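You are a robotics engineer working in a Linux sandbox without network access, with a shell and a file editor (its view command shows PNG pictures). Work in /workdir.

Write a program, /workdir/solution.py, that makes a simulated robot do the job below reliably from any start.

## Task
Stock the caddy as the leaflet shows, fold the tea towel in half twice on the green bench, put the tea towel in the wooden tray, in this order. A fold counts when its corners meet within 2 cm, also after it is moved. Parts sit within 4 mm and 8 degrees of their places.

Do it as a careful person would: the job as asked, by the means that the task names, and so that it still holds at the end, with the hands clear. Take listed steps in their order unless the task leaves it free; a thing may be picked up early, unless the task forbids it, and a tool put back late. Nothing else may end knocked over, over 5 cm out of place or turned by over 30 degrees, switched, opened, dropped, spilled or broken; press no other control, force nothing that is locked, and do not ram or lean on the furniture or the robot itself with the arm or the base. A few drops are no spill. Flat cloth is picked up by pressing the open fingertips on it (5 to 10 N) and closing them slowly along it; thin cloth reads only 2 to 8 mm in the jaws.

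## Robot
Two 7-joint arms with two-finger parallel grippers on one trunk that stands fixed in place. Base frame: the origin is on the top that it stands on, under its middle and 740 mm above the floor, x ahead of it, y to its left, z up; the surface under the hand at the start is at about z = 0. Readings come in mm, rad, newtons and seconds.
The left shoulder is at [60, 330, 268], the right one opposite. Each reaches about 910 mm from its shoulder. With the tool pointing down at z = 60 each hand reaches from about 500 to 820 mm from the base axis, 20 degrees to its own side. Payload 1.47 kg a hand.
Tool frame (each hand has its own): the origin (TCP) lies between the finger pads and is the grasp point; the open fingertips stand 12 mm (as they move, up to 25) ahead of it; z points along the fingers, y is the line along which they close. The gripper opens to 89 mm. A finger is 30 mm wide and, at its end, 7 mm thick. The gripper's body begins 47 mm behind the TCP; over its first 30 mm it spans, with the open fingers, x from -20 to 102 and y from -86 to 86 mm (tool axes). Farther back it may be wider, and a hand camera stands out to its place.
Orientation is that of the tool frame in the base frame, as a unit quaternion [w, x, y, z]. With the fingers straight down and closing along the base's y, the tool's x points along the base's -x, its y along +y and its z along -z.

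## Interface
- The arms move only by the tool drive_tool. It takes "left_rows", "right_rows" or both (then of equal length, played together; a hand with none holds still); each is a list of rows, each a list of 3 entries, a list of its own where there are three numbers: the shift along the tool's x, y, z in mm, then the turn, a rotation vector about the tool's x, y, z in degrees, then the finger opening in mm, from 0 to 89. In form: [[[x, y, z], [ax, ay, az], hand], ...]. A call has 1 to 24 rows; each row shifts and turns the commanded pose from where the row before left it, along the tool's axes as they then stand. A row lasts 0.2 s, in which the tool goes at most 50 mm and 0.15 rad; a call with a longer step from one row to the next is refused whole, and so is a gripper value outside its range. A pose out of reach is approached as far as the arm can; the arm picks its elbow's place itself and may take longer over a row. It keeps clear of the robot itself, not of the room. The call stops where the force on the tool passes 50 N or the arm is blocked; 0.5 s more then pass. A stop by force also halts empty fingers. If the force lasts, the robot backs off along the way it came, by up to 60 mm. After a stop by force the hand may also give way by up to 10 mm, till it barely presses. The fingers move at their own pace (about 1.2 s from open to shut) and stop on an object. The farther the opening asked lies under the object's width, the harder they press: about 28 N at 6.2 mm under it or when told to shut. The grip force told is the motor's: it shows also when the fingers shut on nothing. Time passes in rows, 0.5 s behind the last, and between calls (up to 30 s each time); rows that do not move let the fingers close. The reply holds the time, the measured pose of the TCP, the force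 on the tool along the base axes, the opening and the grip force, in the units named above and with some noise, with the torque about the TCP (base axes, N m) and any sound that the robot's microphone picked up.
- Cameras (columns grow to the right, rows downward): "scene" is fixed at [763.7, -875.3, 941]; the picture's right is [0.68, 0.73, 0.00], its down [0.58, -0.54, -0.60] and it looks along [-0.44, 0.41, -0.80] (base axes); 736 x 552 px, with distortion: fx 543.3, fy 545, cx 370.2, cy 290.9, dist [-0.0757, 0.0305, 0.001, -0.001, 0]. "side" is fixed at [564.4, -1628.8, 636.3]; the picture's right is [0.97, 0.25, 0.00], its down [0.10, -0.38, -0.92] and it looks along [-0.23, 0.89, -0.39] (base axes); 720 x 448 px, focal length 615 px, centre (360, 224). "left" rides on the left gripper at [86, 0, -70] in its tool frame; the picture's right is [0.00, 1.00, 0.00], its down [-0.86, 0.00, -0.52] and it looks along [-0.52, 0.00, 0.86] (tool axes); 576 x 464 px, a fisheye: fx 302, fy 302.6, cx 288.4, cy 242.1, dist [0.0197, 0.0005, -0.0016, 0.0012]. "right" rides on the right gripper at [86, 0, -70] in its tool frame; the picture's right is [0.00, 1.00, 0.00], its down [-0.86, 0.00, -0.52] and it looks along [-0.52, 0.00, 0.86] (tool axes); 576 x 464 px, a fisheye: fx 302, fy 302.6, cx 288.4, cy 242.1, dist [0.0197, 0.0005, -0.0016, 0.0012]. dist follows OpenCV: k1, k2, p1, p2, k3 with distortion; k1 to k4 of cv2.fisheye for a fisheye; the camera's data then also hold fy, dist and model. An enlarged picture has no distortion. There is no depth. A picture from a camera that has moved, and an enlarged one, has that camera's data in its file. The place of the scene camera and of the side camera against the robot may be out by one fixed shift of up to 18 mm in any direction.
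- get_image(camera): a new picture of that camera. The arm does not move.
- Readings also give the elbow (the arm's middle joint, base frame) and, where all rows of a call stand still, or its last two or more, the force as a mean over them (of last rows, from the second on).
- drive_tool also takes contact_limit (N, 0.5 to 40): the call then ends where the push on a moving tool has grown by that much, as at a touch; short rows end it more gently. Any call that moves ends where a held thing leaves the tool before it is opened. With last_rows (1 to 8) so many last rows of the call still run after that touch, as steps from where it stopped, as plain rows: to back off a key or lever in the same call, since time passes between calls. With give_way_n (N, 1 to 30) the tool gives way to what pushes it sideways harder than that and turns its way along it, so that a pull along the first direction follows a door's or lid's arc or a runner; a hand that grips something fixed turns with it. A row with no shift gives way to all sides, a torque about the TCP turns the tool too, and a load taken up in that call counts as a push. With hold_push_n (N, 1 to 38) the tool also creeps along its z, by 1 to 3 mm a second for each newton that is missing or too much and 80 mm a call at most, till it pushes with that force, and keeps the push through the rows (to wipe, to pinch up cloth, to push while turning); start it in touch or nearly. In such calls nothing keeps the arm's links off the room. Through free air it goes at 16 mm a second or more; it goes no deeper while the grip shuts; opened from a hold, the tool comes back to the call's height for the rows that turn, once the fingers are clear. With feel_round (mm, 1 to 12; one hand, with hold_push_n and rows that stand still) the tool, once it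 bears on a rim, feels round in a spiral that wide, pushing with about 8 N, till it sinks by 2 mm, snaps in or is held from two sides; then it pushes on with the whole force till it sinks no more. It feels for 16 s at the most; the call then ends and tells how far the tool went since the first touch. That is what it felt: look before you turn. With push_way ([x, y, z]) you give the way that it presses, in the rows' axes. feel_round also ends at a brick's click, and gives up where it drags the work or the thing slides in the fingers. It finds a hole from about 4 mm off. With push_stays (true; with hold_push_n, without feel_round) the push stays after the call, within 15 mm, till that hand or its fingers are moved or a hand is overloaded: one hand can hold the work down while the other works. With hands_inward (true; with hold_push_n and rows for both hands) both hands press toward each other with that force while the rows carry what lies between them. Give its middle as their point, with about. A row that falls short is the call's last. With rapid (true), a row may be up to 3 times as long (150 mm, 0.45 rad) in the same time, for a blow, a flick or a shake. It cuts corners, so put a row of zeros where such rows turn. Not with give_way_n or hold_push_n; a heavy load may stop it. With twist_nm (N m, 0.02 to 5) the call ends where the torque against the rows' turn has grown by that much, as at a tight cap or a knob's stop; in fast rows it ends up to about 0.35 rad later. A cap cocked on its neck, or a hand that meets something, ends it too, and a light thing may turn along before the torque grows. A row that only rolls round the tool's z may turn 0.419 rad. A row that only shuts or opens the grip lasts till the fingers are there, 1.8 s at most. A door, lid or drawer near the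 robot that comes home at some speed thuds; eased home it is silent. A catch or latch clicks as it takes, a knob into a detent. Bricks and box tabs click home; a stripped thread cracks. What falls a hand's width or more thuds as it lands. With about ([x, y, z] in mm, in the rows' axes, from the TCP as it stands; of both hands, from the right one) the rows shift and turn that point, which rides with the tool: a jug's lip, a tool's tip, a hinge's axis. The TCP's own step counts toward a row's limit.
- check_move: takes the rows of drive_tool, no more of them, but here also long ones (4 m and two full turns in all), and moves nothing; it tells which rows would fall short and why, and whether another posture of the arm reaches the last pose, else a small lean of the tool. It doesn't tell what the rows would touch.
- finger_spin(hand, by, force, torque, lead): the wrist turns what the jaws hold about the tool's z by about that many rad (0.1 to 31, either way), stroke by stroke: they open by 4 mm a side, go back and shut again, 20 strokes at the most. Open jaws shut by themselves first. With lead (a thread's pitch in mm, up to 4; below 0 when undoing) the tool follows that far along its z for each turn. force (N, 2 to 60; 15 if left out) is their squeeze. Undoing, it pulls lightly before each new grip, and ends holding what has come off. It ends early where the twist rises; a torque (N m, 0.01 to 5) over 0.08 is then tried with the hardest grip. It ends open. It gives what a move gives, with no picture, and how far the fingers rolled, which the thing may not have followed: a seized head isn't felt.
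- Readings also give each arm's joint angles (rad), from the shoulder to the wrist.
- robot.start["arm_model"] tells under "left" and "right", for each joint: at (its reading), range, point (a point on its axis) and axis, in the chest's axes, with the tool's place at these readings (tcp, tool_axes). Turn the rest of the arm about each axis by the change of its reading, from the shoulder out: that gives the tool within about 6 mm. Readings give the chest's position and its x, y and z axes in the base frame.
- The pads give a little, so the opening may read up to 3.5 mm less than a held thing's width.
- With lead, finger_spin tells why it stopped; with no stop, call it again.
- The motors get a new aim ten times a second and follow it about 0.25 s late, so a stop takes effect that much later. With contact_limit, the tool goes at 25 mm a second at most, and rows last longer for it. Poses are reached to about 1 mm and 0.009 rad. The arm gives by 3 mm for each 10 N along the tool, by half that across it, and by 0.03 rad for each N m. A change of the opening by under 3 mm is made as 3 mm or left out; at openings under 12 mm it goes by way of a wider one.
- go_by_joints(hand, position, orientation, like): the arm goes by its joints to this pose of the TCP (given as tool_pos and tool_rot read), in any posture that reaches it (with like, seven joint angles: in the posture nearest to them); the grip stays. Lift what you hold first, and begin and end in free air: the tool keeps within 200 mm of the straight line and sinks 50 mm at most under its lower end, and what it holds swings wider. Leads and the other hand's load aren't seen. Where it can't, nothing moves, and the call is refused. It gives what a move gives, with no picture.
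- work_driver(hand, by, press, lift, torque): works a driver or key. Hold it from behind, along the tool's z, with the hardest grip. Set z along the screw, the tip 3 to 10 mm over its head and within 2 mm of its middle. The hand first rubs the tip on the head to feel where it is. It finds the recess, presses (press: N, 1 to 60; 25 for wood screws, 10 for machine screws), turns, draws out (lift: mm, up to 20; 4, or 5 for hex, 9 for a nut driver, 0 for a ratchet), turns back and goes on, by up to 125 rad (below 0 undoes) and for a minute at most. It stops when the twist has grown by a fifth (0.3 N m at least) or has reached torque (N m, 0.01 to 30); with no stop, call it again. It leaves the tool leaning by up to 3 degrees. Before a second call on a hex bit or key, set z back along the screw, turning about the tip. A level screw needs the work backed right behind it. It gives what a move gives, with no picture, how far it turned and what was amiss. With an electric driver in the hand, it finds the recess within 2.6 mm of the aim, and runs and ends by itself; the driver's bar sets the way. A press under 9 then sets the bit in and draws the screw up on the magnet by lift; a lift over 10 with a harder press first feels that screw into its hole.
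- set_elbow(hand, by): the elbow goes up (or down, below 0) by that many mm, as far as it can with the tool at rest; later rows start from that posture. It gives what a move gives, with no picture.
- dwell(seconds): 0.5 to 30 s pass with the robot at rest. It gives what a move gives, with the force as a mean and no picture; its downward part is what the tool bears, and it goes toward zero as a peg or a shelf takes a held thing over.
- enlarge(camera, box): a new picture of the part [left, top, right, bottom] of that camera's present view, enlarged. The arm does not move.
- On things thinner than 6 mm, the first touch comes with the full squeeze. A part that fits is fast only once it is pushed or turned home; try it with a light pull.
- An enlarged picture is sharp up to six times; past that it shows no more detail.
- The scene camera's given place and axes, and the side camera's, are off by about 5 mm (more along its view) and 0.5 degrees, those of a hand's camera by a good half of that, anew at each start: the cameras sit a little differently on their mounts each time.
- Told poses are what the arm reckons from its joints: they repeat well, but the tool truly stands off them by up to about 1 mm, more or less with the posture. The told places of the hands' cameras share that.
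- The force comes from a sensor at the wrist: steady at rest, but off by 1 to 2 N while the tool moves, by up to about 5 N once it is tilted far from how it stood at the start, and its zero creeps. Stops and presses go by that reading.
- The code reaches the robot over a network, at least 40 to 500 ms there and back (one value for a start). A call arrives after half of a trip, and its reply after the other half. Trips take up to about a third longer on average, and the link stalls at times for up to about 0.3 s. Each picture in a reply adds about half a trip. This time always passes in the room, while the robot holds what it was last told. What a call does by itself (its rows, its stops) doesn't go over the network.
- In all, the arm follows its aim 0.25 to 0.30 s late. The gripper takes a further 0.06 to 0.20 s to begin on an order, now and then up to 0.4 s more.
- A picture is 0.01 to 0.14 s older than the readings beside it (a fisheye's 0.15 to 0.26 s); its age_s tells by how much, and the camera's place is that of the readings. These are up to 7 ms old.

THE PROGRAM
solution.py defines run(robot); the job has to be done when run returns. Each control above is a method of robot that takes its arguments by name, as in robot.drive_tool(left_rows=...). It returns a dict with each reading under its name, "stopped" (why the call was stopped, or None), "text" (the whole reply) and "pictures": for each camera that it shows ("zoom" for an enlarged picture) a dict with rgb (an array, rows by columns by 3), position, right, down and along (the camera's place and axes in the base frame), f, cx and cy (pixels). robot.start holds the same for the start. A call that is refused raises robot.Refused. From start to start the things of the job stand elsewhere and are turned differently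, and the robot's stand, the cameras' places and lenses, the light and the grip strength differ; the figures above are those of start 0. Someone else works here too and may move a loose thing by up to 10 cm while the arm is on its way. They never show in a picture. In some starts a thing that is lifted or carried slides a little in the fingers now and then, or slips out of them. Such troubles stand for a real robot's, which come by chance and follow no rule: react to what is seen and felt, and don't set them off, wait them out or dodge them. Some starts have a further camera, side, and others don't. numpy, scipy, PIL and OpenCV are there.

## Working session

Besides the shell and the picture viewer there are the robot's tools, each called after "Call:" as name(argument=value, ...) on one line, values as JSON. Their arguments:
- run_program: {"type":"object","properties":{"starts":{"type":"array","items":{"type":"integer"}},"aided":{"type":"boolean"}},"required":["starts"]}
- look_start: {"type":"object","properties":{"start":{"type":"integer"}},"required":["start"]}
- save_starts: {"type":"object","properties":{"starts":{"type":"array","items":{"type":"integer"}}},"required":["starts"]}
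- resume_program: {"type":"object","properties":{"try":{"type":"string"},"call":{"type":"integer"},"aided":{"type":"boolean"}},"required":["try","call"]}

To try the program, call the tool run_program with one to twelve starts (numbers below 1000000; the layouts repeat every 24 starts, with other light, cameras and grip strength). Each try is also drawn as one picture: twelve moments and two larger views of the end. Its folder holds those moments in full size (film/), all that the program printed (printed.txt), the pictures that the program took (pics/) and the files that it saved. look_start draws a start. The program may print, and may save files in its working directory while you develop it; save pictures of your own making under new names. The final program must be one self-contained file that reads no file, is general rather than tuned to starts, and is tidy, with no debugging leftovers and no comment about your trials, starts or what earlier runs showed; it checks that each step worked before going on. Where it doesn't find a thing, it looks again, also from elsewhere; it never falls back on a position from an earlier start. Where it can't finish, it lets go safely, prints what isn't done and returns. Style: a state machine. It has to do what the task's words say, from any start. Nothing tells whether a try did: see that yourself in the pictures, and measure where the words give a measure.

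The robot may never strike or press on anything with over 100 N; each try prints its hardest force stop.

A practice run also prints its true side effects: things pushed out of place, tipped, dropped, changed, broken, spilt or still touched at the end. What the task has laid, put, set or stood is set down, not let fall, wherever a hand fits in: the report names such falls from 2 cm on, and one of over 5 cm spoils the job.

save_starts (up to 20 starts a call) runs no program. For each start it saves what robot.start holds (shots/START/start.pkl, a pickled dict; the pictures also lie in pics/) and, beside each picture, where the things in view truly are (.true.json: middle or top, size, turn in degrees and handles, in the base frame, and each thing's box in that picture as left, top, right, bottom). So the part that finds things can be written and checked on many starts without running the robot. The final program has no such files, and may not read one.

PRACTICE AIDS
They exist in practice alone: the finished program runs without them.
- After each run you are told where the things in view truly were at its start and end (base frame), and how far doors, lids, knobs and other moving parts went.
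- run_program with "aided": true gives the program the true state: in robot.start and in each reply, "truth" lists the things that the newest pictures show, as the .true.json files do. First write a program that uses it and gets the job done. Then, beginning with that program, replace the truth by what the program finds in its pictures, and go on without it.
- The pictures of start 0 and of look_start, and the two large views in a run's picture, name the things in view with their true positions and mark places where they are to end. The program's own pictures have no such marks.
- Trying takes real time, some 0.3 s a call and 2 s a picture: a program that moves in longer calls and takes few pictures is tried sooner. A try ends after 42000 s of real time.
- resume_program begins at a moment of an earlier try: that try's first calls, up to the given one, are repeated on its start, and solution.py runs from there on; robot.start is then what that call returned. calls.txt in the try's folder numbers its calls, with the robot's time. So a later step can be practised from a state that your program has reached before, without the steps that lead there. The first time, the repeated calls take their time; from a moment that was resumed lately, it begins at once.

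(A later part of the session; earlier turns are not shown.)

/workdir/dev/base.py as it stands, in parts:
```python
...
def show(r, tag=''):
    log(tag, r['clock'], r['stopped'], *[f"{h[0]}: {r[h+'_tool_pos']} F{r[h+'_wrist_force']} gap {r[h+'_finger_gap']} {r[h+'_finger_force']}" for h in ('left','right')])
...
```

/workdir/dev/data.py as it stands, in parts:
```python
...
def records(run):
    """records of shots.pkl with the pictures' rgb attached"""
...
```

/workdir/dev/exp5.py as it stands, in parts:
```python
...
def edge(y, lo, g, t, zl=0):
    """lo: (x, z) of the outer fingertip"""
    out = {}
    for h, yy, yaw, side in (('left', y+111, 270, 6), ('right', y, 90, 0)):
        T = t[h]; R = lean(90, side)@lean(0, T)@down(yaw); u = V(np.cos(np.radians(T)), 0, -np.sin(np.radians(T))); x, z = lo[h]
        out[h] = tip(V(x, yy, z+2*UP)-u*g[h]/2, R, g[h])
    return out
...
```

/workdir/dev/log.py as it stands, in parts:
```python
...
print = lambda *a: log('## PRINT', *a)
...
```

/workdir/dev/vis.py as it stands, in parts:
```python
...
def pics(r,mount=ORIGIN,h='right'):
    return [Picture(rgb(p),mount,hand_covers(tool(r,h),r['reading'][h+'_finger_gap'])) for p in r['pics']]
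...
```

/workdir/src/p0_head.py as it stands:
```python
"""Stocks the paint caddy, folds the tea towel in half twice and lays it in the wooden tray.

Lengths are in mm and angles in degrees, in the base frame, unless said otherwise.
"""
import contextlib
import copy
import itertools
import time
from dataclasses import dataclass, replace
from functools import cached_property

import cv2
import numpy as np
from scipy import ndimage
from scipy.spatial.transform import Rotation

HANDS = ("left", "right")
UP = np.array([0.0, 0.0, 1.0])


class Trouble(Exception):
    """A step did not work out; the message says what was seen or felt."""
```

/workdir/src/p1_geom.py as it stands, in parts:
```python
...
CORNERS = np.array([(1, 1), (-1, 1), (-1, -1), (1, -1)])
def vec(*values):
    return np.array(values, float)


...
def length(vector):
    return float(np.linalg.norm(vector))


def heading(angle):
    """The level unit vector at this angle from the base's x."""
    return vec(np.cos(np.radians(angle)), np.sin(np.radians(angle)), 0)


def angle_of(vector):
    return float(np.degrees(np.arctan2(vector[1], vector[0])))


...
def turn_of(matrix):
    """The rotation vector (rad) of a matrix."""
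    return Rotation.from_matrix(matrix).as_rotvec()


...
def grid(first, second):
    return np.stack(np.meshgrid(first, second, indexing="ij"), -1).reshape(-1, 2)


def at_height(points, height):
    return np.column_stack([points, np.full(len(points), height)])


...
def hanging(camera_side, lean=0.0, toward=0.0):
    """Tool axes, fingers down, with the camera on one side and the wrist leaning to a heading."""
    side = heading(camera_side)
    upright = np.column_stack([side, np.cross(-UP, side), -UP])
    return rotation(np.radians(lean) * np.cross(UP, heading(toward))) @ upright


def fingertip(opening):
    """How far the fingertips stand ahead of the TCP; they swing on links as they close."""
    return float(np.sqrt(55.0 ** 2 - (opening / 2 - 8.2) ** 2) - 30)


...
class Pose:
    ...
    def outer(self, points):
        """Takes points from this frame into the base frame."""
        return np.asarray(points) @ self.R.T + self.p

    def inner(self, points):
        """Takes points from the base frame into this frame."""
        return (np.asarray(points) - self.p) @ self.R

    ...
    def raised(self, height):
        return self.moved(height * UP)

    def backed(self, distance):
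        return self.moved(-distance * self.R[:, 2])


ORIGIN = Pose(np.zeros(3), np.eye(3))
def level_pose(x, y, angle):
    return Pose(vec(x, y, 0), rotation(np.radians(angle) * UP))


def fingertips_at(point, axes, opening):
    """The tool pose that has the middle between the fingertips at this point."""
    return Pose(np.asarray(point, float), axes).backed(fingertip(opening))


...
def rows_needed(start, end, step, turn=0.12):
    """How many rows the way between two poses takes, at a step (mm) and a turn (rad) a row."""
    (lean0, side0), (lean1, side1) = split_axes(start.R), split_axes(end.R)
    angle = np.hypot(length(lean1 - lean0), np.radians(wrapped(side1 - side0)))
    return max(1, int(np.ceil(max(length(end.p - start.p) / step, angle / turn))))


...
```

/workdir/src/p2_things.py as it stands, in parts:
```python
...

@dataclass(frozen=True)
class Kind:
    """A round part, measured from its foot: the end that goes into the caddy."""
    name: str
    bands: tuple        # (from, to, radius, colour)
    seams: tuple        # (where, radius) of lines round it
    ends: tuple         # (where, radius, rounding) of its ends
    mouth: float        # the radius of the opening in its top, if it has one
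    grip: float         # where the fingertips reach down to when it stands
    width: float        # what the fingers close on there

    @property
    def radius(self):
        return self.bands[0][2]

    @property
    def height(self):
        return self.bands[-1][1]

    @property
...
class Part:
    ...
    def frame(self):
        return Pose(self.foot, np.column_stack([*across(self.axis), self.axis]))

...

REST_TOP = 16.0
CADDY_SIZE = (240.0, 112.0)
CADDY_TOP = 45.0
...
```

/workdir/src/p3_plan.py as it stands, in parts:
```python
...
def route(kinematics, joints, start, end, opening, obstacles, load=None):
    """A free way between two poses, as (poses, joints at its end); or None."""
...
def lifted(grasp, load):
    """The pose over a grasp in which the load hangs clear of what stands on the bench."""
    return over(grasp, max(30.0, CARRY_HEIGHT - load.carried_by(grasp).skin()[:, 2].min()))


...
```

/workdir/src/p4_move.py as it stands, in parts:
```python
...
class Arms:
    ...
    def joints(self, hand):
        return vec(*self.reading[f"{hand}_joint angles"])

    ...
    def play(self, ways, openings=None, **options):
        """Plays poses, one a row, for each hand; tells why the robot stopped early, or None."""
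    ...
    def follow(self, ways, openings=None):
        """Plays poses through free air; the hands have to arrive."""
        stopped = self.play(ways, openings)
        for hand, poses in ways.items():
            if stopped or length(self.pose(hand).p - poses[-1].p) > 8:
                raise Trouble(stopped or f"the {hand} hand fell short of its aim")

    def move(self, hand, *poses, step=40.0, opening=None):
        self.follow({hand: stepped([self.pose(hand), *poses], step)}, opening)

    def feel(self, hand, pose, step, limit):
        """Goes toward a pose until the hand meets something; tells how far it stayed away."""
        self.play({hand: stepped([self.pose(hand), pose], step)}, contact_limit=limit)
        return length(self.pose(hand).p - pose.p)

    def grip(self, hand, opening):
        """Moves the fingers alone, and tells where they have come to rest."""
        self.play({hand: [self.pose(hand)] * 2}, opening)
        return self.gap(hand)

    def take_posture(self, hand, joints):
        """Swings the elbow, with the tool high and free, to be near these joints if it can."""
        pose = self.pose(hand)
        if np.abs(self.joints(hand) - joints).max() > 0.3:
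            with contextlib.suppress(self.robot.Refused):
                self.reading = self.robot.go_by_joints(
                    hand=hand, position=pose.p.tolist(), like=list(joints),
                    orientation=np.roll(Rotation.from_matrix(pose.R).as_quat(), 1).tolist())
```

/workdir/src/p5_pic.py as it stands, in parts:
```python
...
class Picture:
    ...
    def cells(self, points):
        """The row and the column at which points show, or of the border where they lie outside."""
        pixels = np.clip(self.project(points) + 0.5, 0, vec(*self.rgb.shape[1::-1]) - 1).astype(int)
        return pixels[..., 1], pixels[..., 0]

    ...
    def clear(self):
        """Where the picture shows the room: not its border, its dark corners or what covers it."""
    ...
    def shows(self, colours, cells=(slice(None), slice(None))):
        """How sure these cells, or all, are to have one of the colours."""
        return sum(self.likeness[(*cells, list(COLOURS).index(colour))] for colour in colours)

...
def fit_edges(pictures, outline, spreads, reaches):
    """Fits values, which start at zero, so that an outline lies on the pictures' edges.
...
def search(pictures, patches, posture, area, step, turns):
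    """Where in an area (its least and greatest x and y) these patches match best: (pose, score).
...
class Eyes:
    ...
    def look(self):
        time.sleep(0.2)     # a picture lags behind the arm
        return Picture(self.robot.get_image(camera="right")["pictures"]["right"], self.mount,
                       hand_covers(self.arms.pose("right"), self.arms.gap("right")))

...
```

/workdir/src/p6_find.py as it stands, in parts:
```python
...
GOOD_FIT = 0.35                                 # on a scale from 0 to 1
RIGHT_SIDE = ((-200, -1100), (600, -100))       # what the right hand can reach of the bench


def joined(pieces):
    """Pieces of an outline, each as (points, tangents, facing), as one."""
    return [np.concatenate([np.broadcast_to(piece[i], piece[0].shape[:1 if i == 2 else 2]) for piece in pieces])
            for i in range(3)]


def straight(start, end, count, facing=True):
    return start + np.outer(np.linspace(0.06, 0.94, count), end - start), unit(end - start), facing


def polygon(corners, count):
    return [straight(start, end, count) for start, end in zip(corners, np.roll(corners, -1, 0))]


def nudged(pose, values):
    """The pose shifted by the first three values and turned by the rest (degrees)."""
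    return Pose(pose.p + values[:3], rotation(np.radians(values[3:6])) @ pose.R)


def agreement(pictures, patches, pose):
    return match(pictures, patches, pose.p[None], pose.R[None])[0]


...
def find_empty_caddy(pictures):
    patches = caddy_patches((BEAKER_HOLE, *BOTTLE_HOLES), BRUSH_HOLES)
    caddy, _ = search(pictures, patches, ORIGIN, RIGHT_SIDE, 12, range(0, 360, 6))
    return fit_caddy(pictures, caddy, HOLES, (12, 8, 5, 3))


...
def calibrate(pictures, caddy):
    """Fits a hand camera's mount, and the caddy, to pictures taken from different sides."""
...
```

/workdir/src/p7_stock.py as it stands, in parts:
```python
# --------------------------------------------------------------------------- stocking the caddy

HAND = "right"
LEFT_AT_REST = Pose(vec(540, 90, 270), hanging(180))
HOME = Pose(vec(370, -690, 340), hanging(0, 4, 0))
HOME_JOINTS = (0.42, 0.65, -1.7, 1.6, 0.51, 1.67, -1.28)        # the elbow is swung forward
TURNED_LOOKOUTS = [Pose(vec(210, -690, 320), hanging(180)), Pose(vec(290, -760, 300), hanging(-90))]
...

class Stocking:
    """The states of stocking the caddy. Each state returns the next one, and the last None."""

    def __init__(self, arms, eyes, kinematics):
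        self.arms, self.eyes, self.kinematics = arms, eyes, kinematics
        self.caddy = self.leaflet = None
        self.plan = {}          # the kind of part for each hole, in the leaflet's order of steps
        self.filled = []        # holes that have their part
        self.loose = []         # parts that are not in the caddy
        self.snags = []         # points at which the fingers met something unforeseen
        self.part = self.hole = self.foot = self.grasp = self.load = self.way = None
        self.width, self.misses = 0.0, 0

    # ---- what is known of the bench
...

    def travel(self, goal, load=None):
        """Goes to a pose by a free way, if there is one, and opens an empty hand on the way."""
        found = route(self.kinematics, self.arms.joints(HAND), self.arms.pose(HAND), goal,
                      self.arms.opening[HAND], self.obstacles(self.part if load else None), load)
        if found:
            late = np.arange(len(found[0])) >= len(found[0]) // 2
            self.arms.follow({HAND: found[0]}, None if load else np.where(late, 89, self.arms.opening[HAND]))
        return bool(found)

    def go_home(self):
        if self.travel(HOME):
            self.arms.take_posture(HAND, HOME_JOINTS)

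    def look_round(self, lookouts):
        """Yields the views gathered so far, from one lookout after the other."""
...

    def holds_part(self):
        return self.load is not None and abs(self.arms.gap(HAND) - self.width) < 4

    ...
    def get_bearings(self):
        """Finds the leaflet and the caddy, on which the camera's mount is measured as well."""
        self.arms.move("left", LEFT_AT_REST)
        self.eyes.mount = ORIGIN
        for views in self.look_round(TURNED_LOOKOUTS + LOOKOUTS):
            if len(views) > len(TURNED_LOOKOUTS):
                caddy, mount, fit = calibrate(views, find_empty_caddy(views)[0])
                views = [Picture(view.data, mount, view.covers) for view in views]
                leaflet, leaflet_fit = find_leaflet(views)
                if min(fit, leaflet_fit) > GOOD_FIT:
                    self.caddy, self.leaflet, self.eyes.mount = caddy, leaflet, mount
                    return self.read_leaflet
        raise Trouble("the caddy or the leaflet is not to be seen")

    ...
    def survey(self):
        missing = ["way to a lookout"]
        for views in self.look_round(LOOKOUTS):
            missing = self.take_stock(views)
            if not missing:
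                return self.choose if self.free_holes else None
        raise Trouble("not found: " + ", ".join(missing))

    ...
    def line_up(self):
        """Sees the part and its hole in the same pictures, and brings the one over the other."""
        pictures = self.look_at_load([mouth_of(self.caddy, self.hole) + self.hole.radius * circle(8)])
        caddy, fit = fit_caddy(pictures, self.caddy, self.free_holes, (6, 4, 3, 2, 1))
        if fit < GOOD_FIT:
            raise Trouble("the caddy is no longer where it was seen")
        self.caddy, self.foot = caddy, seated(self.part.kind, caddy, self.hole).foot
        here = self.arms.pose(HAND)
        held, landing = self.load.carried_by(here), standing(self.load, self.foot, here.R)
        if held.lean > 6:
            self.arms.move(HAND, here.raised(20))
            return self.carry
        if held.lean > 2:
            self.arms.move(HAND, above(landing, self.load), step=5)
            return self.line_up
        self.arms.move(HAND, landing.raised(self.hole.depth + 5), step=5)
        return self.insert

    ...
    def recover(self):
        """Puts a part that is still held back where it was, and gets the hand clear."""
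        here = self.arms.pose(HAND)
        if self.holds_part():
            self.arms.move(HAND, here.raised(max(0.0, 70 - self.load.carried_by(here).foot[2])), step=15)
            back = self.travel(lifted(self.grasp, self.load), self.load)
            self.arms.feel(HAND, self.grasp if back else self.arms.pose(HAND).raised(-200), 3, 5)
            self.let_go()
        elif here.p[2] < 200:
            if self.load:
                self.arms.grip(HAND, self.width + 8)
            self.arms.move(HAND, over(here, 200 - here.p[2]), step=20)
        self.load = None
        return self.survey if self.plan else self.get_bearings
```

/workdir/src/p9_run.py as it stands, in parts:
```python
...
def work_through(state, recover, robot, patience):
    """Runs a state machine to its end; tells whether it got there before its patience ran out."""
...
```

View /workdir/tmp/a.png

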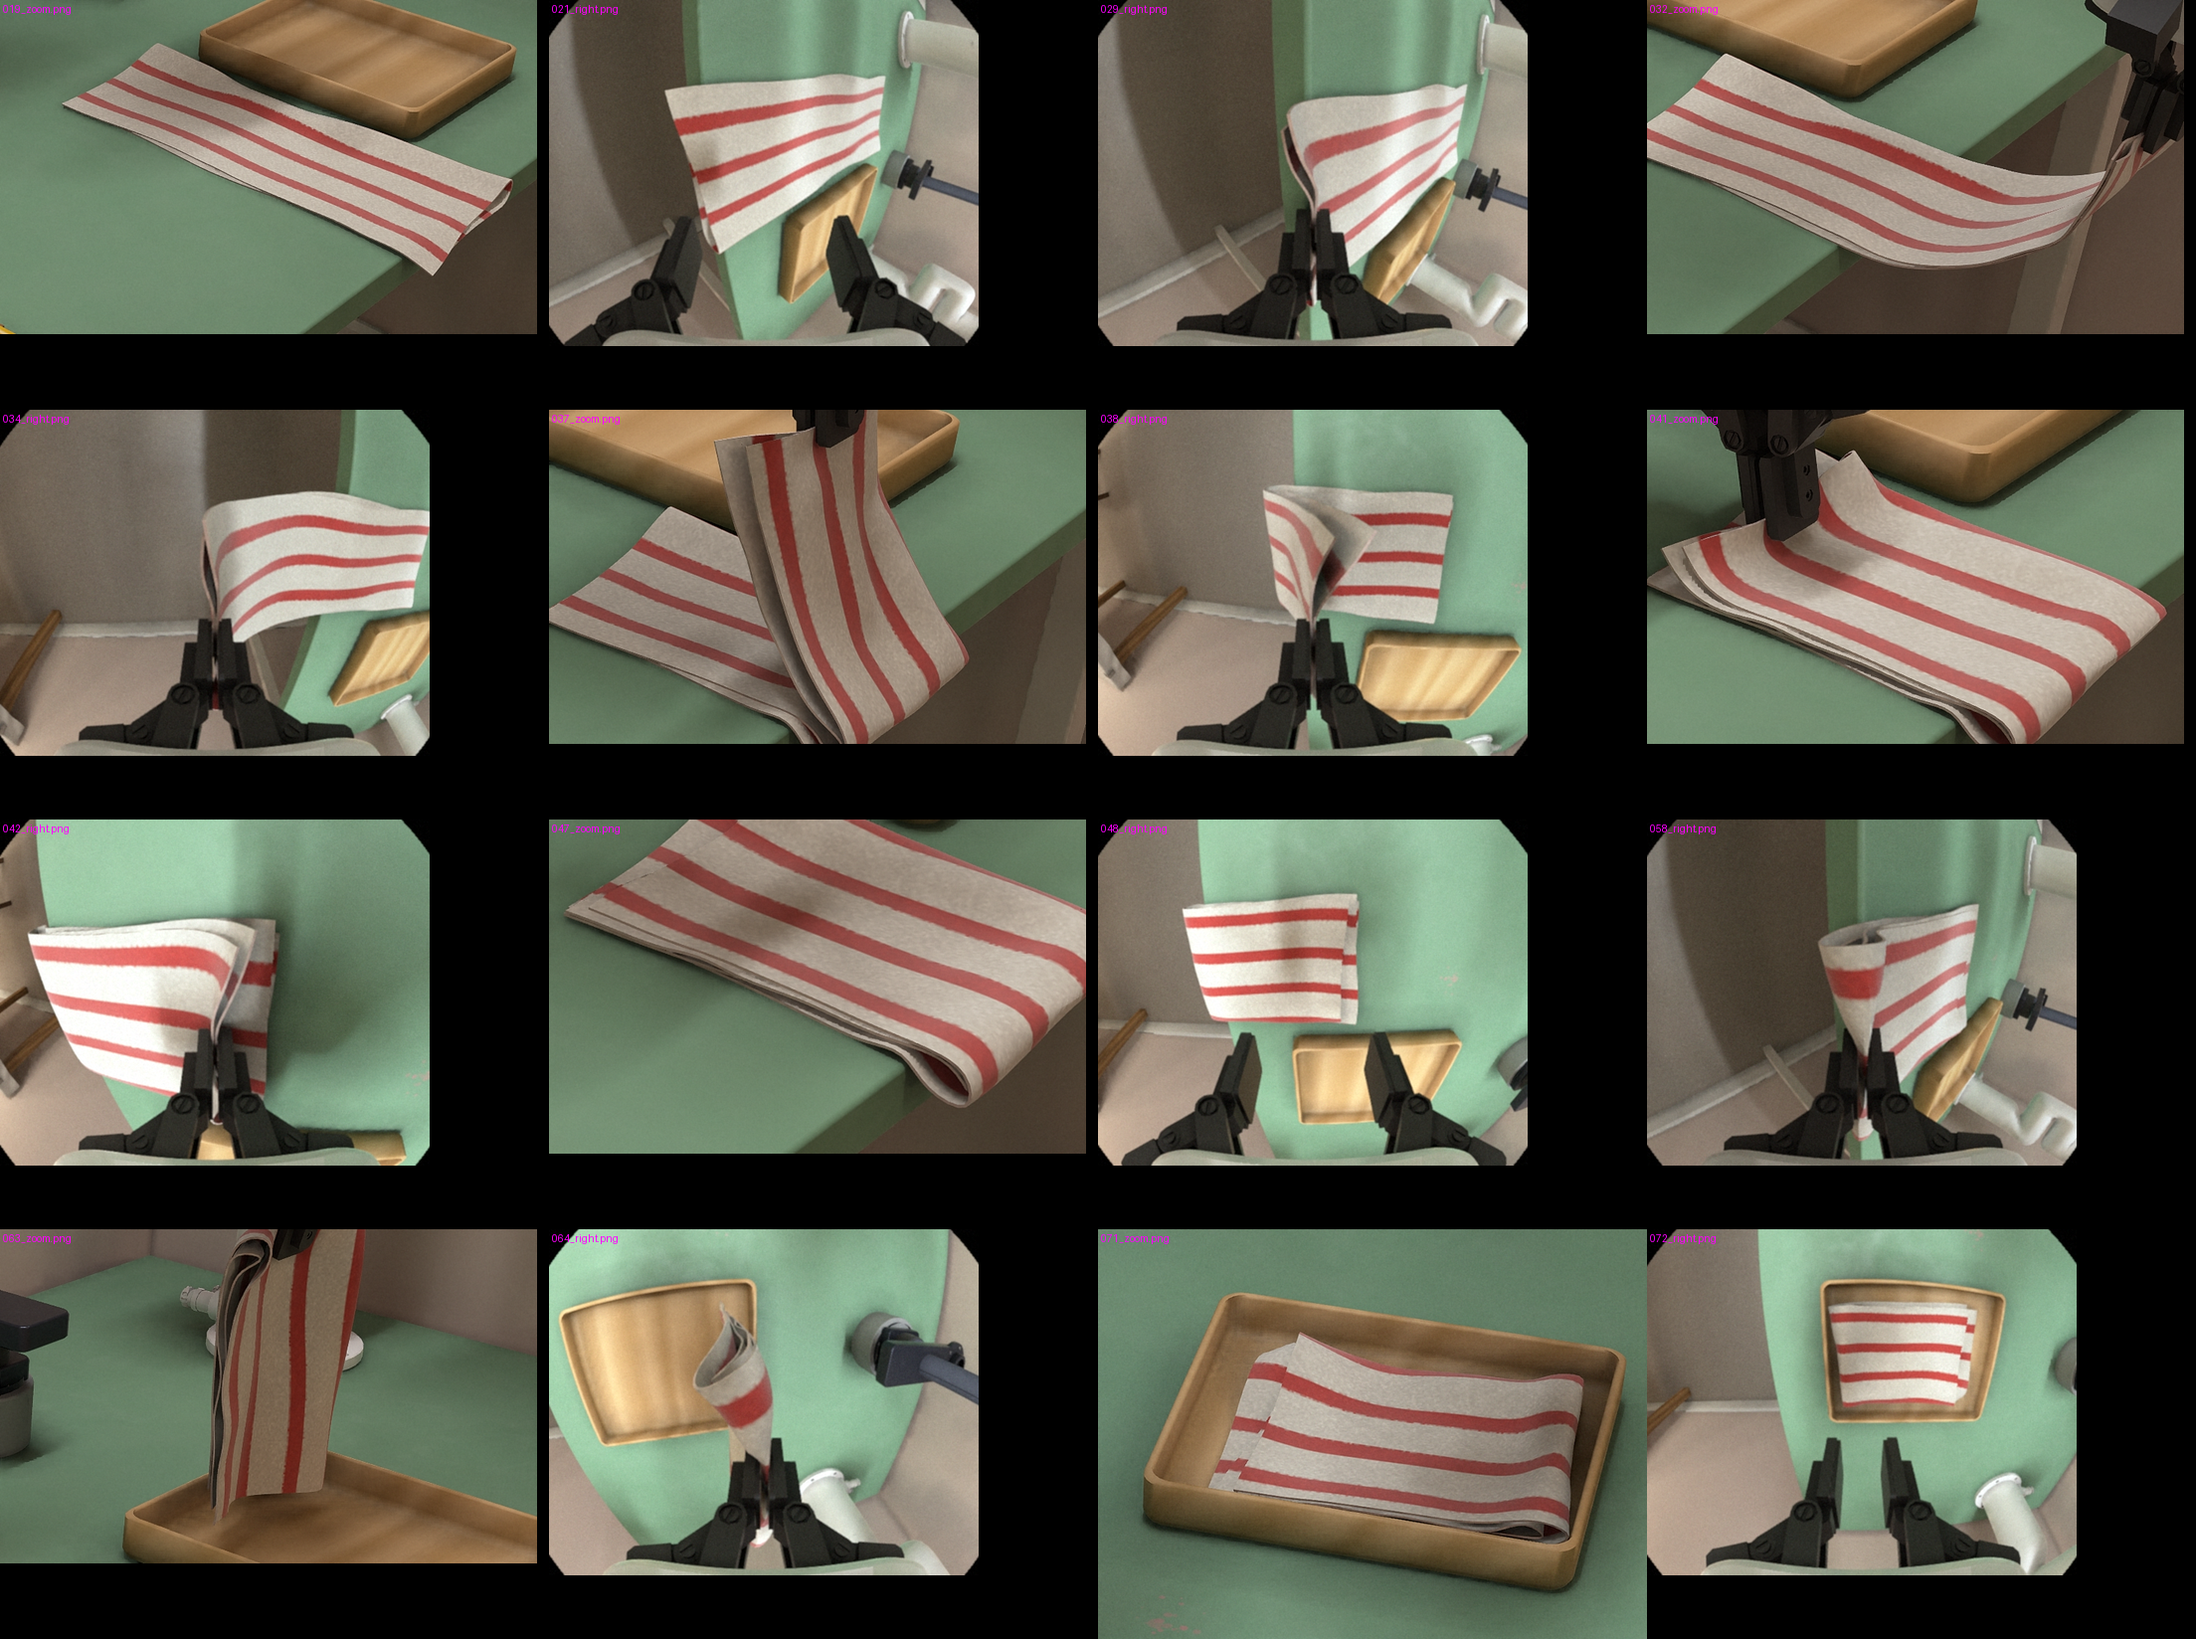

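```bash
cd /workdir && git -C /workdir status >/dev/null 2>&1 || true; mkdir -p bak && cp -r src bak/src_020 && python3 - <<'E'
p='src/p2_things.py'; s=open(p).read()
s=s.replace('''REST_TOP = 16.0
''','''@dataclass(frozen=True)
class Cloth:
    """The towel's outline as it lies, open or folded: its frame's x runs along the stripes."""
    pose: Pose
    size: np.ndarray

    @property
    def corners(self):
        return self.pose.outer(at_height(CORNERS * self.size / 2, 0))

    def end(self, sign):
        """A frame in the middle of its far end (1) or near end (-1)."""
        return self.pose.moved(sign * self.size[0] / 2 * self.pose.R[:, 0])


TRAY_SIZE = (230.0, 190.0)
TRAY_TOP, TRAY_FLOOR = 30.0, 5.0
REST_TOP = 16.0
''')
open(p,'w').write(s)

p='src/p6_find.py'; s=open(p).read()
s=s.rstrip('\n')+'''


def surroundings(size, distance):
    """Points all round a rectangle, at a distance outside it."""
    corners = at_height(CORNERS * (np.asarray(size) / 2 + distance), 0)
    return joined(polygon(corners, 8))[0]


def tray_patches():
    return [(("wood", "dark wood"), surroundings(TRAY_SIZE, -3) + TRAY_TOP * UP, UP),
            (("green", "white", "red"), surroundings(TRAY_SIZE, 15) + TRAY_TOP * UP, UP)]


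def fit_tray(pictures, tray, reaches):
    def outline(values, picture):
        pose, pieces = nudged(tray, values), []
        rim = pose.outer(at_height(CORNERS * TRAY_SIZE / 2, TRAY_TOP))
        for start, end in zip(rim, np.roll(rim, -1, 0)):
            pieces.append(straight(start, end, 20, np.cross(end - start, UP) @ (picture.camera.p - start) < 0))
        return joined(pieces + polygon(pose.outer(at_height(CORNERS * (vec(*TRAY_SIZE) / 2 - 5), TRAY_TOP)), 20))

    values, support = fit_edges(pictures, outline, (8, 8, 0.01, 0.01, 0.01, 3), reaches)
    tray = nudged(tray, values)
    return tray, support * agreement(pictures, tray_patches(), tray)


def find_tray(pictures):
    """The tray, with its x along its long side and away from the robot, and how well it fits."""
    tray, _ = search(pictures, tray_patches(), ORIGIN, MIDDLE, 6, range(-90, 90, 6))
    return fit_tray(pictures, tray, (8, 5, 3, 2))


def chart(pictures, height, *colour_sets):
    """The middle of the bench from above, in cells: their points, and which show each set of colours."""
    xs, ys = [np.arange(low, high, CELL) for low, high in zip(*MIDDLE)]
    points = at_height(grid(xs, ys), height).reshape(len(xs), len(ys), 3)
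    views = [(picture, picture.cells(points)) for picture in pictures]
    count = np.maximum(sum(picture.clear[cells] for picture, cells in views), 1)
    return points, *[sum(picture.shows(colours, cells) * picture.clear[cells] for picture, cells in views) > count / 2
                     for colours in colour_sets]


def grown(mask, distance):
    return ndimage.distance_transform_edt(~mask) * CELL <= distance


def largest(mask):
    labels, _ = ndimage.label(mask)
    return mask & (labels == np.bincount(labels[mask], minlength=1).argmax())


def find_front_edge(pictures):
    """A frame on the bench's front edge, with x pointing off the bench; None if it doesn't show."""
    points, green = chart(pictures, 0, ("green",))
    bench = largest(green)
    last = len(bench) - 1 - bench[::-1].argmax(0)
    rim = points[last, np.arange(len(last))][bench.any(0) & (last < len(bench) - 1)]
    if len(rim) < 100:
        return None
    slope, x = stats.siegelslopes(rim[:, 0], rim[:, 1])
    ends = at_height([(x + slope * y, y) for y in rim[[0, -1], 1]], 0)
    (shift, turn), support = fit_edges(pictures, lambda values, _: joined(
        [straight(*nudged(ORIGIN, (values[0], 0, 0, 0, 0, values[1])).outer(ends), 80)]), (4, 1), (5, 3, 2))
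    return level_pose(x + shift, 0, turn - np.degrees(slope)) if support > GOOD_FIT else None


def fit_towel(pictures, towel, reaches, stretch):
    def moved(values):
        return Cloth(nudged(towel.pose, np.r_[values[:2], 0, 0, 0, values[2]]), towel.size + values[3:])

    values, support = fit_edges(pictures, lambda values, _: joined(polygon(moved(values).corners, 30)),
                                (4, 4, 1, stretch, stretch), reaches)
    return moved(values), support


def find_towel(pictures, edge, height):
    """The towel, known by its red stripes; None unless it lies as a tidy rectangle."""
    points, red, pale = chart(pictures, height, ("red",), ("white", "red", "black"))
    stripes = ndimage.binary_opening(red, np.ones((2, 2)))
    if stripes.sum() * CELL ** 2 < 1500:
        return None
    striped = largest(~grown(~grown(stripes, 30), 30))
    cloth = largest(striped | pale & grown(striped, 28) & (edge.inner(points)[..., 0] < -5))
    middle, size, angle = cv2.minAreaRect(points[cloth][:, :2].astype(np.float32))
    pose = level_pose(*middle, (angle + 90 * (size[1] > size[0]) + 45) % 180 - 45).raised(height)
    towel, _ = fit_towel(pictures, Cloth(pose, vec(max(size), min(size))), (7, 5, 4, 3), 6)
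    return towel if cloth.sum() * CELL ** 2 > 0.85 * towel.size.prod() else None


def find_near_end(picture, expected, width):
    """The near end of the towel while its far end is lifted, and how well it fits."""
    def brink(distance):
        x, y = -distance, width / 2 + distance
        corners = at_height([(60, -y), (x, -y), (x, y), (60, y)], 0)
        return [straight(*corners[[i, i + 1]], 20 if i == 1 else 10) for i in range(3)]

    def outline(values, _):
        points, tangents, facing = joined(brink(0))
        return nudged(end, values).outer(points), tangents @ end.R.T, facing

    patches = [(("white", "red"), joined(brink(-5))[0], UP), (("green",), joined(brink(5))[0], UP)]
    end, _ = search([picture], patches, expected, (expected.p[:2] - 50, expected.p[:2] + 50), 3, range(-6, 7, 3))
    end = nudged(end, fit_edges([picture], outline, (4, 4, 0.01, 0.01, 0.01, 2), (6, 4, 3, 2))[0])
    return end, agreement([picture], patches, end)

'''
s=s.replace('''RIGHT_SIDE = ((-200, -1100), (600, -100))       # what the right hand can reach of the bench
''','''RIGHT_SIDE = ((-200, -1100), (600, -100))       # areas: their least and their greatest x and y
MIDDLE = ((0, -700), (660, 300))
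CELL = 2.0
''')
open(p,'w').write(s)
p='src/p0_head.py'; s=open(p).read(); s=s.replace("from scipy import ndimage","from scipy import ndimage, stats"); open(p,'w').write(s)

p='src/p7_stock.py'; s=open(p).read()
# shared base class
a=s.index('    def travel(self'); b=s.index('    def holds_part')
s=s[:a]+'''    def go_home(self):
        if self.travel(HOME):
            self.arms.take_posture(HAND, HOME_JOINTS)

'''+s[b:]
s=s.replace('''# --------------------------------------------------------------------------- stocking the caddy

HAND = "right"
LEFT_AT_REST = Pose(vec(540, 90, 270), hanging(180))
''','''# --------------------------------------------------------------------------- stocking the caddy

HAND = "right"
LEFT_HALF_TURNED = Pose(vec(510, 70, 270), hanging(-90))        # its wrist turns this way round only
LEFT_AT_REST = Pose(vec(530, 220, 230), hanging(0))
''')
s=s.replace('''class Stocking:
    """The states of stocking the caddy. Each state returns the next one, and the last None."""

    def __init__(self, arms, eyes, kinematics):
        self.arms, self.eyes, self.kinematics = arms, eyes, kinematics
''','''class Stage:
    """A part of the job as a state machine. Each state returns the next one, and the last None."""

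    def __init__(self, arms, eyes, kinematics):
        self.arms, self.eyes, self.kinematics = arms, eyes, kinematics

    def obstacles(self):
        raise NotImplementedError

    def travel(self, goal, opening=89):
        """Takes the empty hand to a pose by a free way, if there is one."""
        found = route(self.kinematics, self.arms.joints(HAND), self.arms.pose(HAND), goal,
                      self.arms.opening[HAND], self.obstacles())
        if found:
            late = np.arange(len(found[0])) >= len(found[0]) // 2
            self.arms.follow({HAND: found[0]}, np.where(late, opening, self.arms.opening[HAND]))
        return bool(found)

    def look_round(self, lookouts):
        """Yields the views gathered so far, from one lookout after the other."""
        views = []
        for pose in lookouts:
            if self.travel(pose):
                views.append(self.eyes.look())
                yield views


class Stocking(Stage):
    def __init__(self, arms, eyes, kinematics):
        super().__init__(arms, eyes, kinematics)
''')
s=s.replace('''            back = self.travel(lifted(self.grasp, self.load), self.load)
''','''            back = route(self.kinematics, self.arms.joints(HAND), self.arms.pose(HAND), lifted(self.grasp, self.load),
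                         self.width, self.obstacles(self.part), self.load)
            if back:
                self.arms.follow({HAND: back[0]})
''')
s=s.replace('self.arms.move("left", LEFT_AT_REST)','self.arms.move("left", LEFT_HALF_TURNED, LEFT_AT_REST)')
s=s.replace('''        """Finds the leaflet and the caddy''','''        """Finds the leaflet and the caddy''')
s=s.replace('''                    self.caddy, self.leaflet, self.eyes.mount = caddy, leaflet, mount
''','''                    self.caddy, self.leaflet, self.eyes.mount = caddy, leaflet, mount
                    self.go_home()
''')
s=s.replace('''        missing = ["way to a lookout"]
''','''        missing = ["way to a lookout"]
        self.go_home()
''')
s=s.replace('''        found = route(self.kinematics, self.arms.joints(HAND), self.arms.pose(HAND), goal,
                      self.arms.opening[HAND], self.obstacles())
        if found:''','''        here = self.arms.pose(HAND)
        if length(here.p - goal.p) < 5 and length(turn_of(here.R.T @ goal.R)) < 0.03:
            return True
        found = route(self.kinematics, self.arms.joints(HAND), here, goal, self.arms.opening[HAND], self.obstacles())
        if found:''')
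open(p,'w').write(s)
E
cat > src/p8_fold.py <<'E'

# ---------------------------------------------------------------------------- folding the towel

ELBOW_UP_JOINTS = (-0.9, 0.0, 0.1, 1.7, -0.1, 1.5, -0.8)
PINCH_JOINTS = (0.42, -0.6, -0.8, 2.78, -0.55, 0.93, -1.48)     # the elbow is clear of the wall
TOWEL_LOOKOUTS = [Pose(vec(x, y, 330), hanging(0)) for x, y in ((380, -290), (440, -170), (400, -420), (420, 0))]
PINCH_OPENING = 50.0
PINCH_BIAS = 5.5            # the upper layer comes out longer by about twice this
OVERHANG = 29.0             # of an end over the bench's edge, so that a finger gets under it
BITE = 22.0                 # how much of such an end the fingers take
SCOOP_LEAN = 42.0
CLOTH_GAPS = (0.9, 10.0)    # what the shut jaws read with cloth in them

# The two hands swing the hanging towel through a quarter turn along this bow, on which both arms
# reach: x, y and angle of the line between their fingertips, and each wrist's lean.
BOW = ((430, -275, -16, 0, 0), (470, -230, -34, 4, 0), (480, -185, -52, 10, 8), (455, -150, -70, 16, 18),
       (395, -170, -86, 22, 26))


def pair(station, span, opening):
    """Both tools' poses at a station: (x, y, angle, left lean, right lean, z) of their fingertips."""
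    x, y, angle, *leans, z = station
    return {hand: fingertips_at(vec(x, y, z) + sign * span / 2 * heading(angle + 90),
                                hanging(angle + 90, lean, angle + 180), opening)
            for hand, sign, lean in zip(HANDS, (1, -1), leans)}


def scoop(frame, x, z, lean, opening=0.0):
    """The tool pose, closing along a frame's x, that has the outer fingertip at this x and z."""
    axes = frame.R @ hanging(-90, lean, 0)
    return fingertips_at(frame.outer(vec(x, 0, z)) + opening / 2 * axes[:, 1], axes, opening)


class Folding(Stage):
    """The first fold is draped from both hands so that one end of the strip juts over the bench's
    edge. There one hand can take all layers between its fingers, for the second fold and again
    for the way into the tray."""

    def __init__(self, stocking):
        super().__init__(stocking.arms, stocking.eyes, stocking.kinematics)
        self.fixtures = stocking.obstacles()
        self.edge = self.tray = self.towel = self.open_size = self.station = None
        self.folds, self.bite = 0, BITE

    def obstacles(self):
        return self.fixtures

    @property
    def span(self):
        """How far apart the two hands pinch."""
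        return 0.745 * self.open_size[0]

    @property
    def brink(self):
        """A frame along the towel's middle line, where that crosses the bench's edge."""
        along = self.towel.pose.R[:, 0]
        distance = self.edge.inner(self.towel.pose.p)[0] / (along @ self.edge.R[:, 0])
        return level_pose(*(self.towel.pose.p - distance * along)[:2], angle_of(along))

    def count_folds(self, towel):
        """How often a towel of this outline is folded, corner on corner; None if it is none such."""
        for folds, shares in enumerate(((1, 1), (1, 0.5), (0.5, 0.5))):
            excess = towel.size - self.open_size * shares
            if excess.max() < 10 and excess.min() > -20:
                return folds
        return None

    def is_in_tray(self, towel):
        return (np.abs(self.tray.inner(towel.corners)[:, :2]) < vec(*TRAY_SIZE) / 2).all()

    def check_hold(self, *hands):
        for hand in hands:
            if not CLOTH_GAPS[0] < self.arms.gap(hand) < CLOTH_GAPS[1]:
                raise Trouble(f"the towel is not in the {hand} hand's fingers")

    def move_both(self, stations, step, opening=0.0):
        ways = {hand: [] for hand in HANDS}
        for start, end in zip([self.station, *stations], stations):
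            first, last = pair(start, self.span, opening), pair(end, self.span, opening)
            count = max(rows_needed(first[hand], last[hand], step, 0.08) for hand in HANDS)
            for station in np.linspace(start, end, count + 1)[1:]:
                for hand, pose in pair(station, self.span, opening).items():
                    ways[hand].append(pose)
        self.station = stations[-1]
        self.arms.follow(ways)

    def grip_overhang(self, opening):
        """Gets one finger under the end that juts over the bench's edge, and shuts the fingers."""
        brink = self.brink
        jut = brink.inner(self.towel.end(1).p)[0]
        if not 14 < jut < 60:
            raise Trouble("the towel's end does not jut over the bench's edge as it has to")
        if not self.travel(scoop(brink, jut + 16, 110, 10, opening), opening):
            raise Trouble("there is no way to the towel's end")
        self.arms.move(HAND, scoop(brink, jut + 16, 50, SCOOP_LEAN, opening), step=30)
        if agreement([self.eyes.look()], towel_patches(self.towel, brink), ORIGIN) < 0.7:
            raise Trouble("the towel is no longer where it was seen")
        self.arms.move(HAND, scoop(brink, jut + 8, -22, SCOOP_LEAN, opening), step=25)
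        x = max(jut - BITE, 6)
        short = self.arms.feel(HAND, scoop(brink, x, -23, SCOOP_LEAN, opening), 5, 6)
        x += short + 4 if short > 2.5 else 0
        self.arms.move(HAND, *[scoop(brink, x, z, SCOOP_LEAN, opening) for z in (-20, 12)], step=7)
        openings = np.r_[np.linspace(opening, 0, 8)[1:], 0, 0, 0]
        self.arms.follow({HAND: [scoop(brink, x, 12, SCOOP_LEAN, gap) for gap in openings]}, openings)
        self.check_hold(HAND)
        self.bite = jut - x

    def slip_off(self, opening, aside):
        """Opens the fingers a little and draws them off the cloth along their length."""
        here = self.arms.pose(HAND)
        self.arms.follow({HAND: [here] * 3}, np.linspace(0, opening, 4)[1:])
        self.arms.move(HAND, here.backed(45).moved(aside), step=10)
        self.arms.move(HAND, self.arms.pose(HAND).raised(70))

    # ---- states

    def begin(self):
        if self.travel(HOME):
            self.arms.take_posture(HAND, ELBOW_UP_JOINTS)
        return self.look_over

    def look_over(self):
        """Sees how far the towel has come, and goes on from there."""
        lookouts, problem = TOWEL_LOOKOUTS[min(self.folds, 1):], "there is no way to a lookout"
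        for views in self.look_round(lookouts):
            self.edge = find_front_edge(views) or self.edge
            tray, fit = fit_tray(views, self.tray, (4, 3, 2)) if self.tray else (None, 0)
            if fit < GOOD_FIT:
                tray, fit = find_tray(views)
            towel = self.edge and find_towel(views, self.edge, 2 + 2 * self.folds)
            if fit < GOOD_FIT or not towel:
                problem = "the tray is not to be seen" if towel else "the towel is not seen to lie flat"
                continue
            self.tray, self.towel = tray, towel
            if self.open_size is None:
                self.open_size = towel.size
            if self.count_folds(towel) is None:
                problem = "the towel's corners do not meet"
                continue
            self.folds = self.count_folds(towel)
            return (self.pinch, self.pull_out, None if self.is_in_tray(towel) else self.lift_out)[self.folds]
        raise Trouble(problem)

    def pinch(self):
        """Pinches the open towel up with both hands, on the line of the first fold."""
        def station(z):
            angle = angle_of(self.towel.pose.R[:, 0]) - 90
            return vec(*(self.towel.pose.p + PINCH_BIAS * heading(angle))[:2], angle, 0, 0, z)

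        self.station = station(110) + (35, 0, 0, 0, 0, 0)
        high = pair(self.station, self.span, PINCH_OPENING)
        if not self.travel(high[HAND], PINCH_OPENING):
            raise Trouble("there is no way to the towel")
        self.arms.take_posture(HAND, PINCH_JOINTS, 0.1)
        self.arms.move("left", high["left"].moved(vec(80, 60, 70)), high["left"], opening=PINCH_OPENING)
        self.towel, fit = fit_towel([self.eyes.look()], self.towel, (5, 4, 3), 0.01)
        if fit < GOOD_FIT:
            raise Trouble("the towel is no longer where it was seen")
        self.move_both([station(40), station(10)], 30, PINCH_OPENING)
        self.move_both([station(1)], 5, PINCH_OPENING)
        openings = np.r_[[PINCH_OPENING] * 2, np.linspace(PINCH_OPENING, 0, 9), 0, 0, 0, 0]
        self.arms.play({hand: [self.arms.pose(hand).backed(fingertip(gap) - fingertip(PINCH_OPENING))
                               for gap in openings] for hand in HANDS}, openings, hold_push_n=8)
        self.arms.follow({hand: [self.arms.pose(hand).raised(height) for height in (7, 14)] for hand in HANDS})
        self.check_hold(*HANDS)
        self.station = station(14)
        return self.drape

    def drape(self):
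        """Lifts the towel till its halves hang together, and lays them down beside the tray."""
        half = self.open_size[1] / 2
        y = min(self.tray.outer(at_height(CORNERS * TRAY_SIZE / 2, 0))[:, 1].min() - half - 17, -240)
        x = self.edge.outer(vec(OVERHANG + 2 - self.open_size[0] / 2, y + half / 2, 0))[0]
        turn = angle_of(self.edge.R[:, 0]) - 90
        lift = [self.station + (8, 0, 0, 0, 0, 41), vec(*(self.station[:3] + BOW[0][:3]) / 2, 0, 0, half - 32)]
        self.move_both(lift + [vec(*point, half - 8) for point in BOW] + [vec(x, y - 5, turn, 22, 28, half - 10)], 22)
        self.check_hold(*HANDS)
        self.move_both([vec(x, y, turn, 22, 28, half - 19), vec(x, y + 0.44 * half, turn, 20, 22, half / 2),
                        vec(x, y + half - 21, turn, 16, 16, 12)], 12)
        openings = (8, 16, 24)
        self.arms.follow({hand: [pair(self.station, self.span, gap)[hand] for gap in openings] for hand in HANDS},
                         openings)
        self.move_both([self.station + (0, 18, 0, 0, 0, 58), self.station + (60, 10, 0, -8, -8, 98)], 35, 24)
        self.arms.move("left", LEFT_AT_REST)
        self.folds = 1
        return self.look_over

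    def pull_out(self):
        """Takes the strip's far end and draws it out, till the second fold will jut out in turn."""
        self.grip_overhang(72)
        brink, strip = self.brink, self.open_size[0]
        near = OVERHANG + 8 - strip / 2
        far = near + strip - self.bite - 47
        self.arms.move(HAND, *[scoop(brink, *point) for point in (
            (38, 35, 30), (far - 50, 75, 14), (far - 8, 98, 5), (far, 98, 5))], step=16)
        self.arms.move(HAND, *[scoop(brink, near + share * strip, height * strip, lean) for share, height, lean in (
            (0.68, 0.365, 0), (0.49, 0.415, -6), (0.31, 0.345, -10))], step=18)
        self.check_hold(HAND)
        self.towel = Cloth(brink.moved(brink.R @ vec(near + strip / 2, 0, 2)), vec(strip, self.towel.size[1]))
        return self.fold_back

    def fold_back(self):
        """Lays the end that is held on the other one."""
        end, fit = find_near_end(self.eyes.look(), self.towel.end(-1), self.towel.size[1])
        if fit < 0.6:
            raise Trouble("the towel's other end is not to be seen")
        end, x = end.raised(-end.p[2]), self.bite - 2
        self.arms.move(HAND, *[scoop(end, x + out, z, -15) for out, z in ((48, 75), (10, 30), (0, 12))], step=12)
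        self.slip_off(16, -8 * end.R[:, 0])
        self.folds = 2
        return self.look_over

    def lift_out(self):
        """Takes the folded towel by its fold, and lifts it till it hangs."""
        self.grip_overhang(82)
        packet = self.towel.size[0]
        self.arms.move(HAND, *[scoop(self.brink, *point) for point in (
            (-3, 55, 30), (-50, 0.7 * packet, 15), (-100, packet + 3, 5), (-130, packet + 23, 0))], step=20)
        return self.lay_in_tray

    def lay_in_tray(self):
        packet = self.towel.size[0]
        self.arms.move(HAND, scoop(self.tray, -20, packet + 23, 8), scoop(self.tray, -88, packet + 18, 12), step=20)
        self.check_hold(HAND)
        view = self.eyes.look()
        tray, fit = fit_tray([view], self.tray, (4, 3, 2))
        if fit < GOOD_FIT:
            self.tray, fit = find_tray([view])
            if fit < GOOD_FIT:
                raise Trouble("the tray is no longer to be seen")
            return self.lay_in_tray
        self.arms.move(HAND, *[scoop(tray, *point) for point in (
            (-108, packet - 7, 14), (-38, 0.63 * packet, 22), (40, 57, SCOOP_LEAN), (65, 42, SCOOP_LEAN))], step=12)
        self.slip_off(22, 5 * tray.R[:, 0])
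        return self.look_over

    def recover(self):
        """Lowers what is still held onto the bench, lets go of it and gets the hands clear."""
        shut = [hand for hand in HANDS if self.arms.gap(hand) < CLOTH_GAPS[1]]
        for hand in shut:
            here = self.arms.pose(hand)
            inward = min(0.0, -20 - self.edge.inner(here.p)[0]) * self.edge.R[:, 0]
            if here.p[2] > 70:
                self.arms.move(hand, here.moved(inward), step=20)
                self.arms.feel(hand, here.moved(inward).raised(50 - here.p[2]), 5, 6)
            self.arms.grip(hand, 30)
        for hand in HANDS:
            here = self.arms.pose(hand)
            if here.p[2] < 150:
                self.arms.move(hand, here.backed(45), here.backed(45).raised(150 - here.p[2]), step=20)
        self.arms.move("left", LEFT_AT_REST)
        return self.look_over
E
python3 - <<'E'
p='/workdir/src/p4_move.py'; s=open(p).read()
s=s.replace("def take_posture(self, hand, joints):","def take_posture(self, hand, joints, play=0.3):").replace("- joints).max() > 0.3:","- joints).max() > play:")
open(p,'w').write(s)
p='/workdir/src/p6_find.py'; s=open(p).read()
s=s.replace('''def find_towel(pictures''','''def towel_patches(towel, edge):
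    """Cloth just inside the towel's outline, and none just outside it, as far as the bench goes."""
    inside, outside = [towel.pose.outer(surroundings(towel.size, distance)) for distance in (-10, 12)]
    return [(colours, points[edge.inner(points)[:, 0] < -10], UP)
            for colours, points in ((("white", "red"), inside), (("green", "wood", "dark wood"), outside))]


def find_towel(pictures''')
open(p,'w').write(s)
p='/workdir/src/p9_run.py'; s=open(p).read()
s=s.rstrip('\n')+'''
        return
    folding = Folding(stocking)
    if not work_through(folding.begin, folding.recover, robot, 6):
        print("Not done: the tea towel is not " + ("in the tray." if folding.folds == 2 else "folded twice and in the tray."))
'''
open(p,'w').write(s)
E
cat > tmp/v21.py <<'E'
exec(open('/workdir/dev/vis.py').read())
ims=[]
for run in sorted(glob.glob('runs/020_*')):
  R=records(run); V=pics(R[0])[:1]+pics(R[1])[:1]+pics(R[2])[:1]; c0,m,f=calibrate(V,find_empty_caddy(V)[0])
  V=pics(R[5],m)[:1]; t=time.time(); e=find_front_edge(V); print(e and (e.p,angle_of(e.R[:,0])),time.time()-t)
  tw=find_towel(V,e,2); print(tw and (tw.pose.p,angle_of(tw.pose.R[:,0]),tw.size),time.time()-t)
  tr,f=find_tray(V); print(tr.p,angle_of(tr.R[:,0]),f,time.time()-t)
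E
python3 tmp/v21.py
```

```text
(array([517.32,   0.  ,   0.  ]), 0.18930479245106854) 0.11113739013671875
(array([ 298.57, -310.29,    2.  ]), 88.39175097145933, array([362.45, 277.27])) 0.14671063423156738
[323.68 -23.06  -0.  ] 0.38642372343171383 0.3262329887318325 0.6874701976776123
(array([516.64,   0.  ,   0.  ]), 0.19926691412609807) 0.11299657821655273
(array([ 298.96, -309.49,    2.  ]), 88.42453307325866, array([362.22, 279.34])) 0.1506795883178711
[317.64 -23.59  -0.  ] 0.12887684112867548 0.4602304066607346 0.7773096561431885
(array([515.75,   0.  ,   0.  ]), 0.17550633541210914) 0.10693502426147461
(array([ 298.72, -307.88,    2.  ]), 88.65356538304468, array([363.55, 281.15])) 0.14259600639343262
[322.05 -14.05  -0.  ] -0.19821169342005499 0.511327431401134 0.7084794044494629
```

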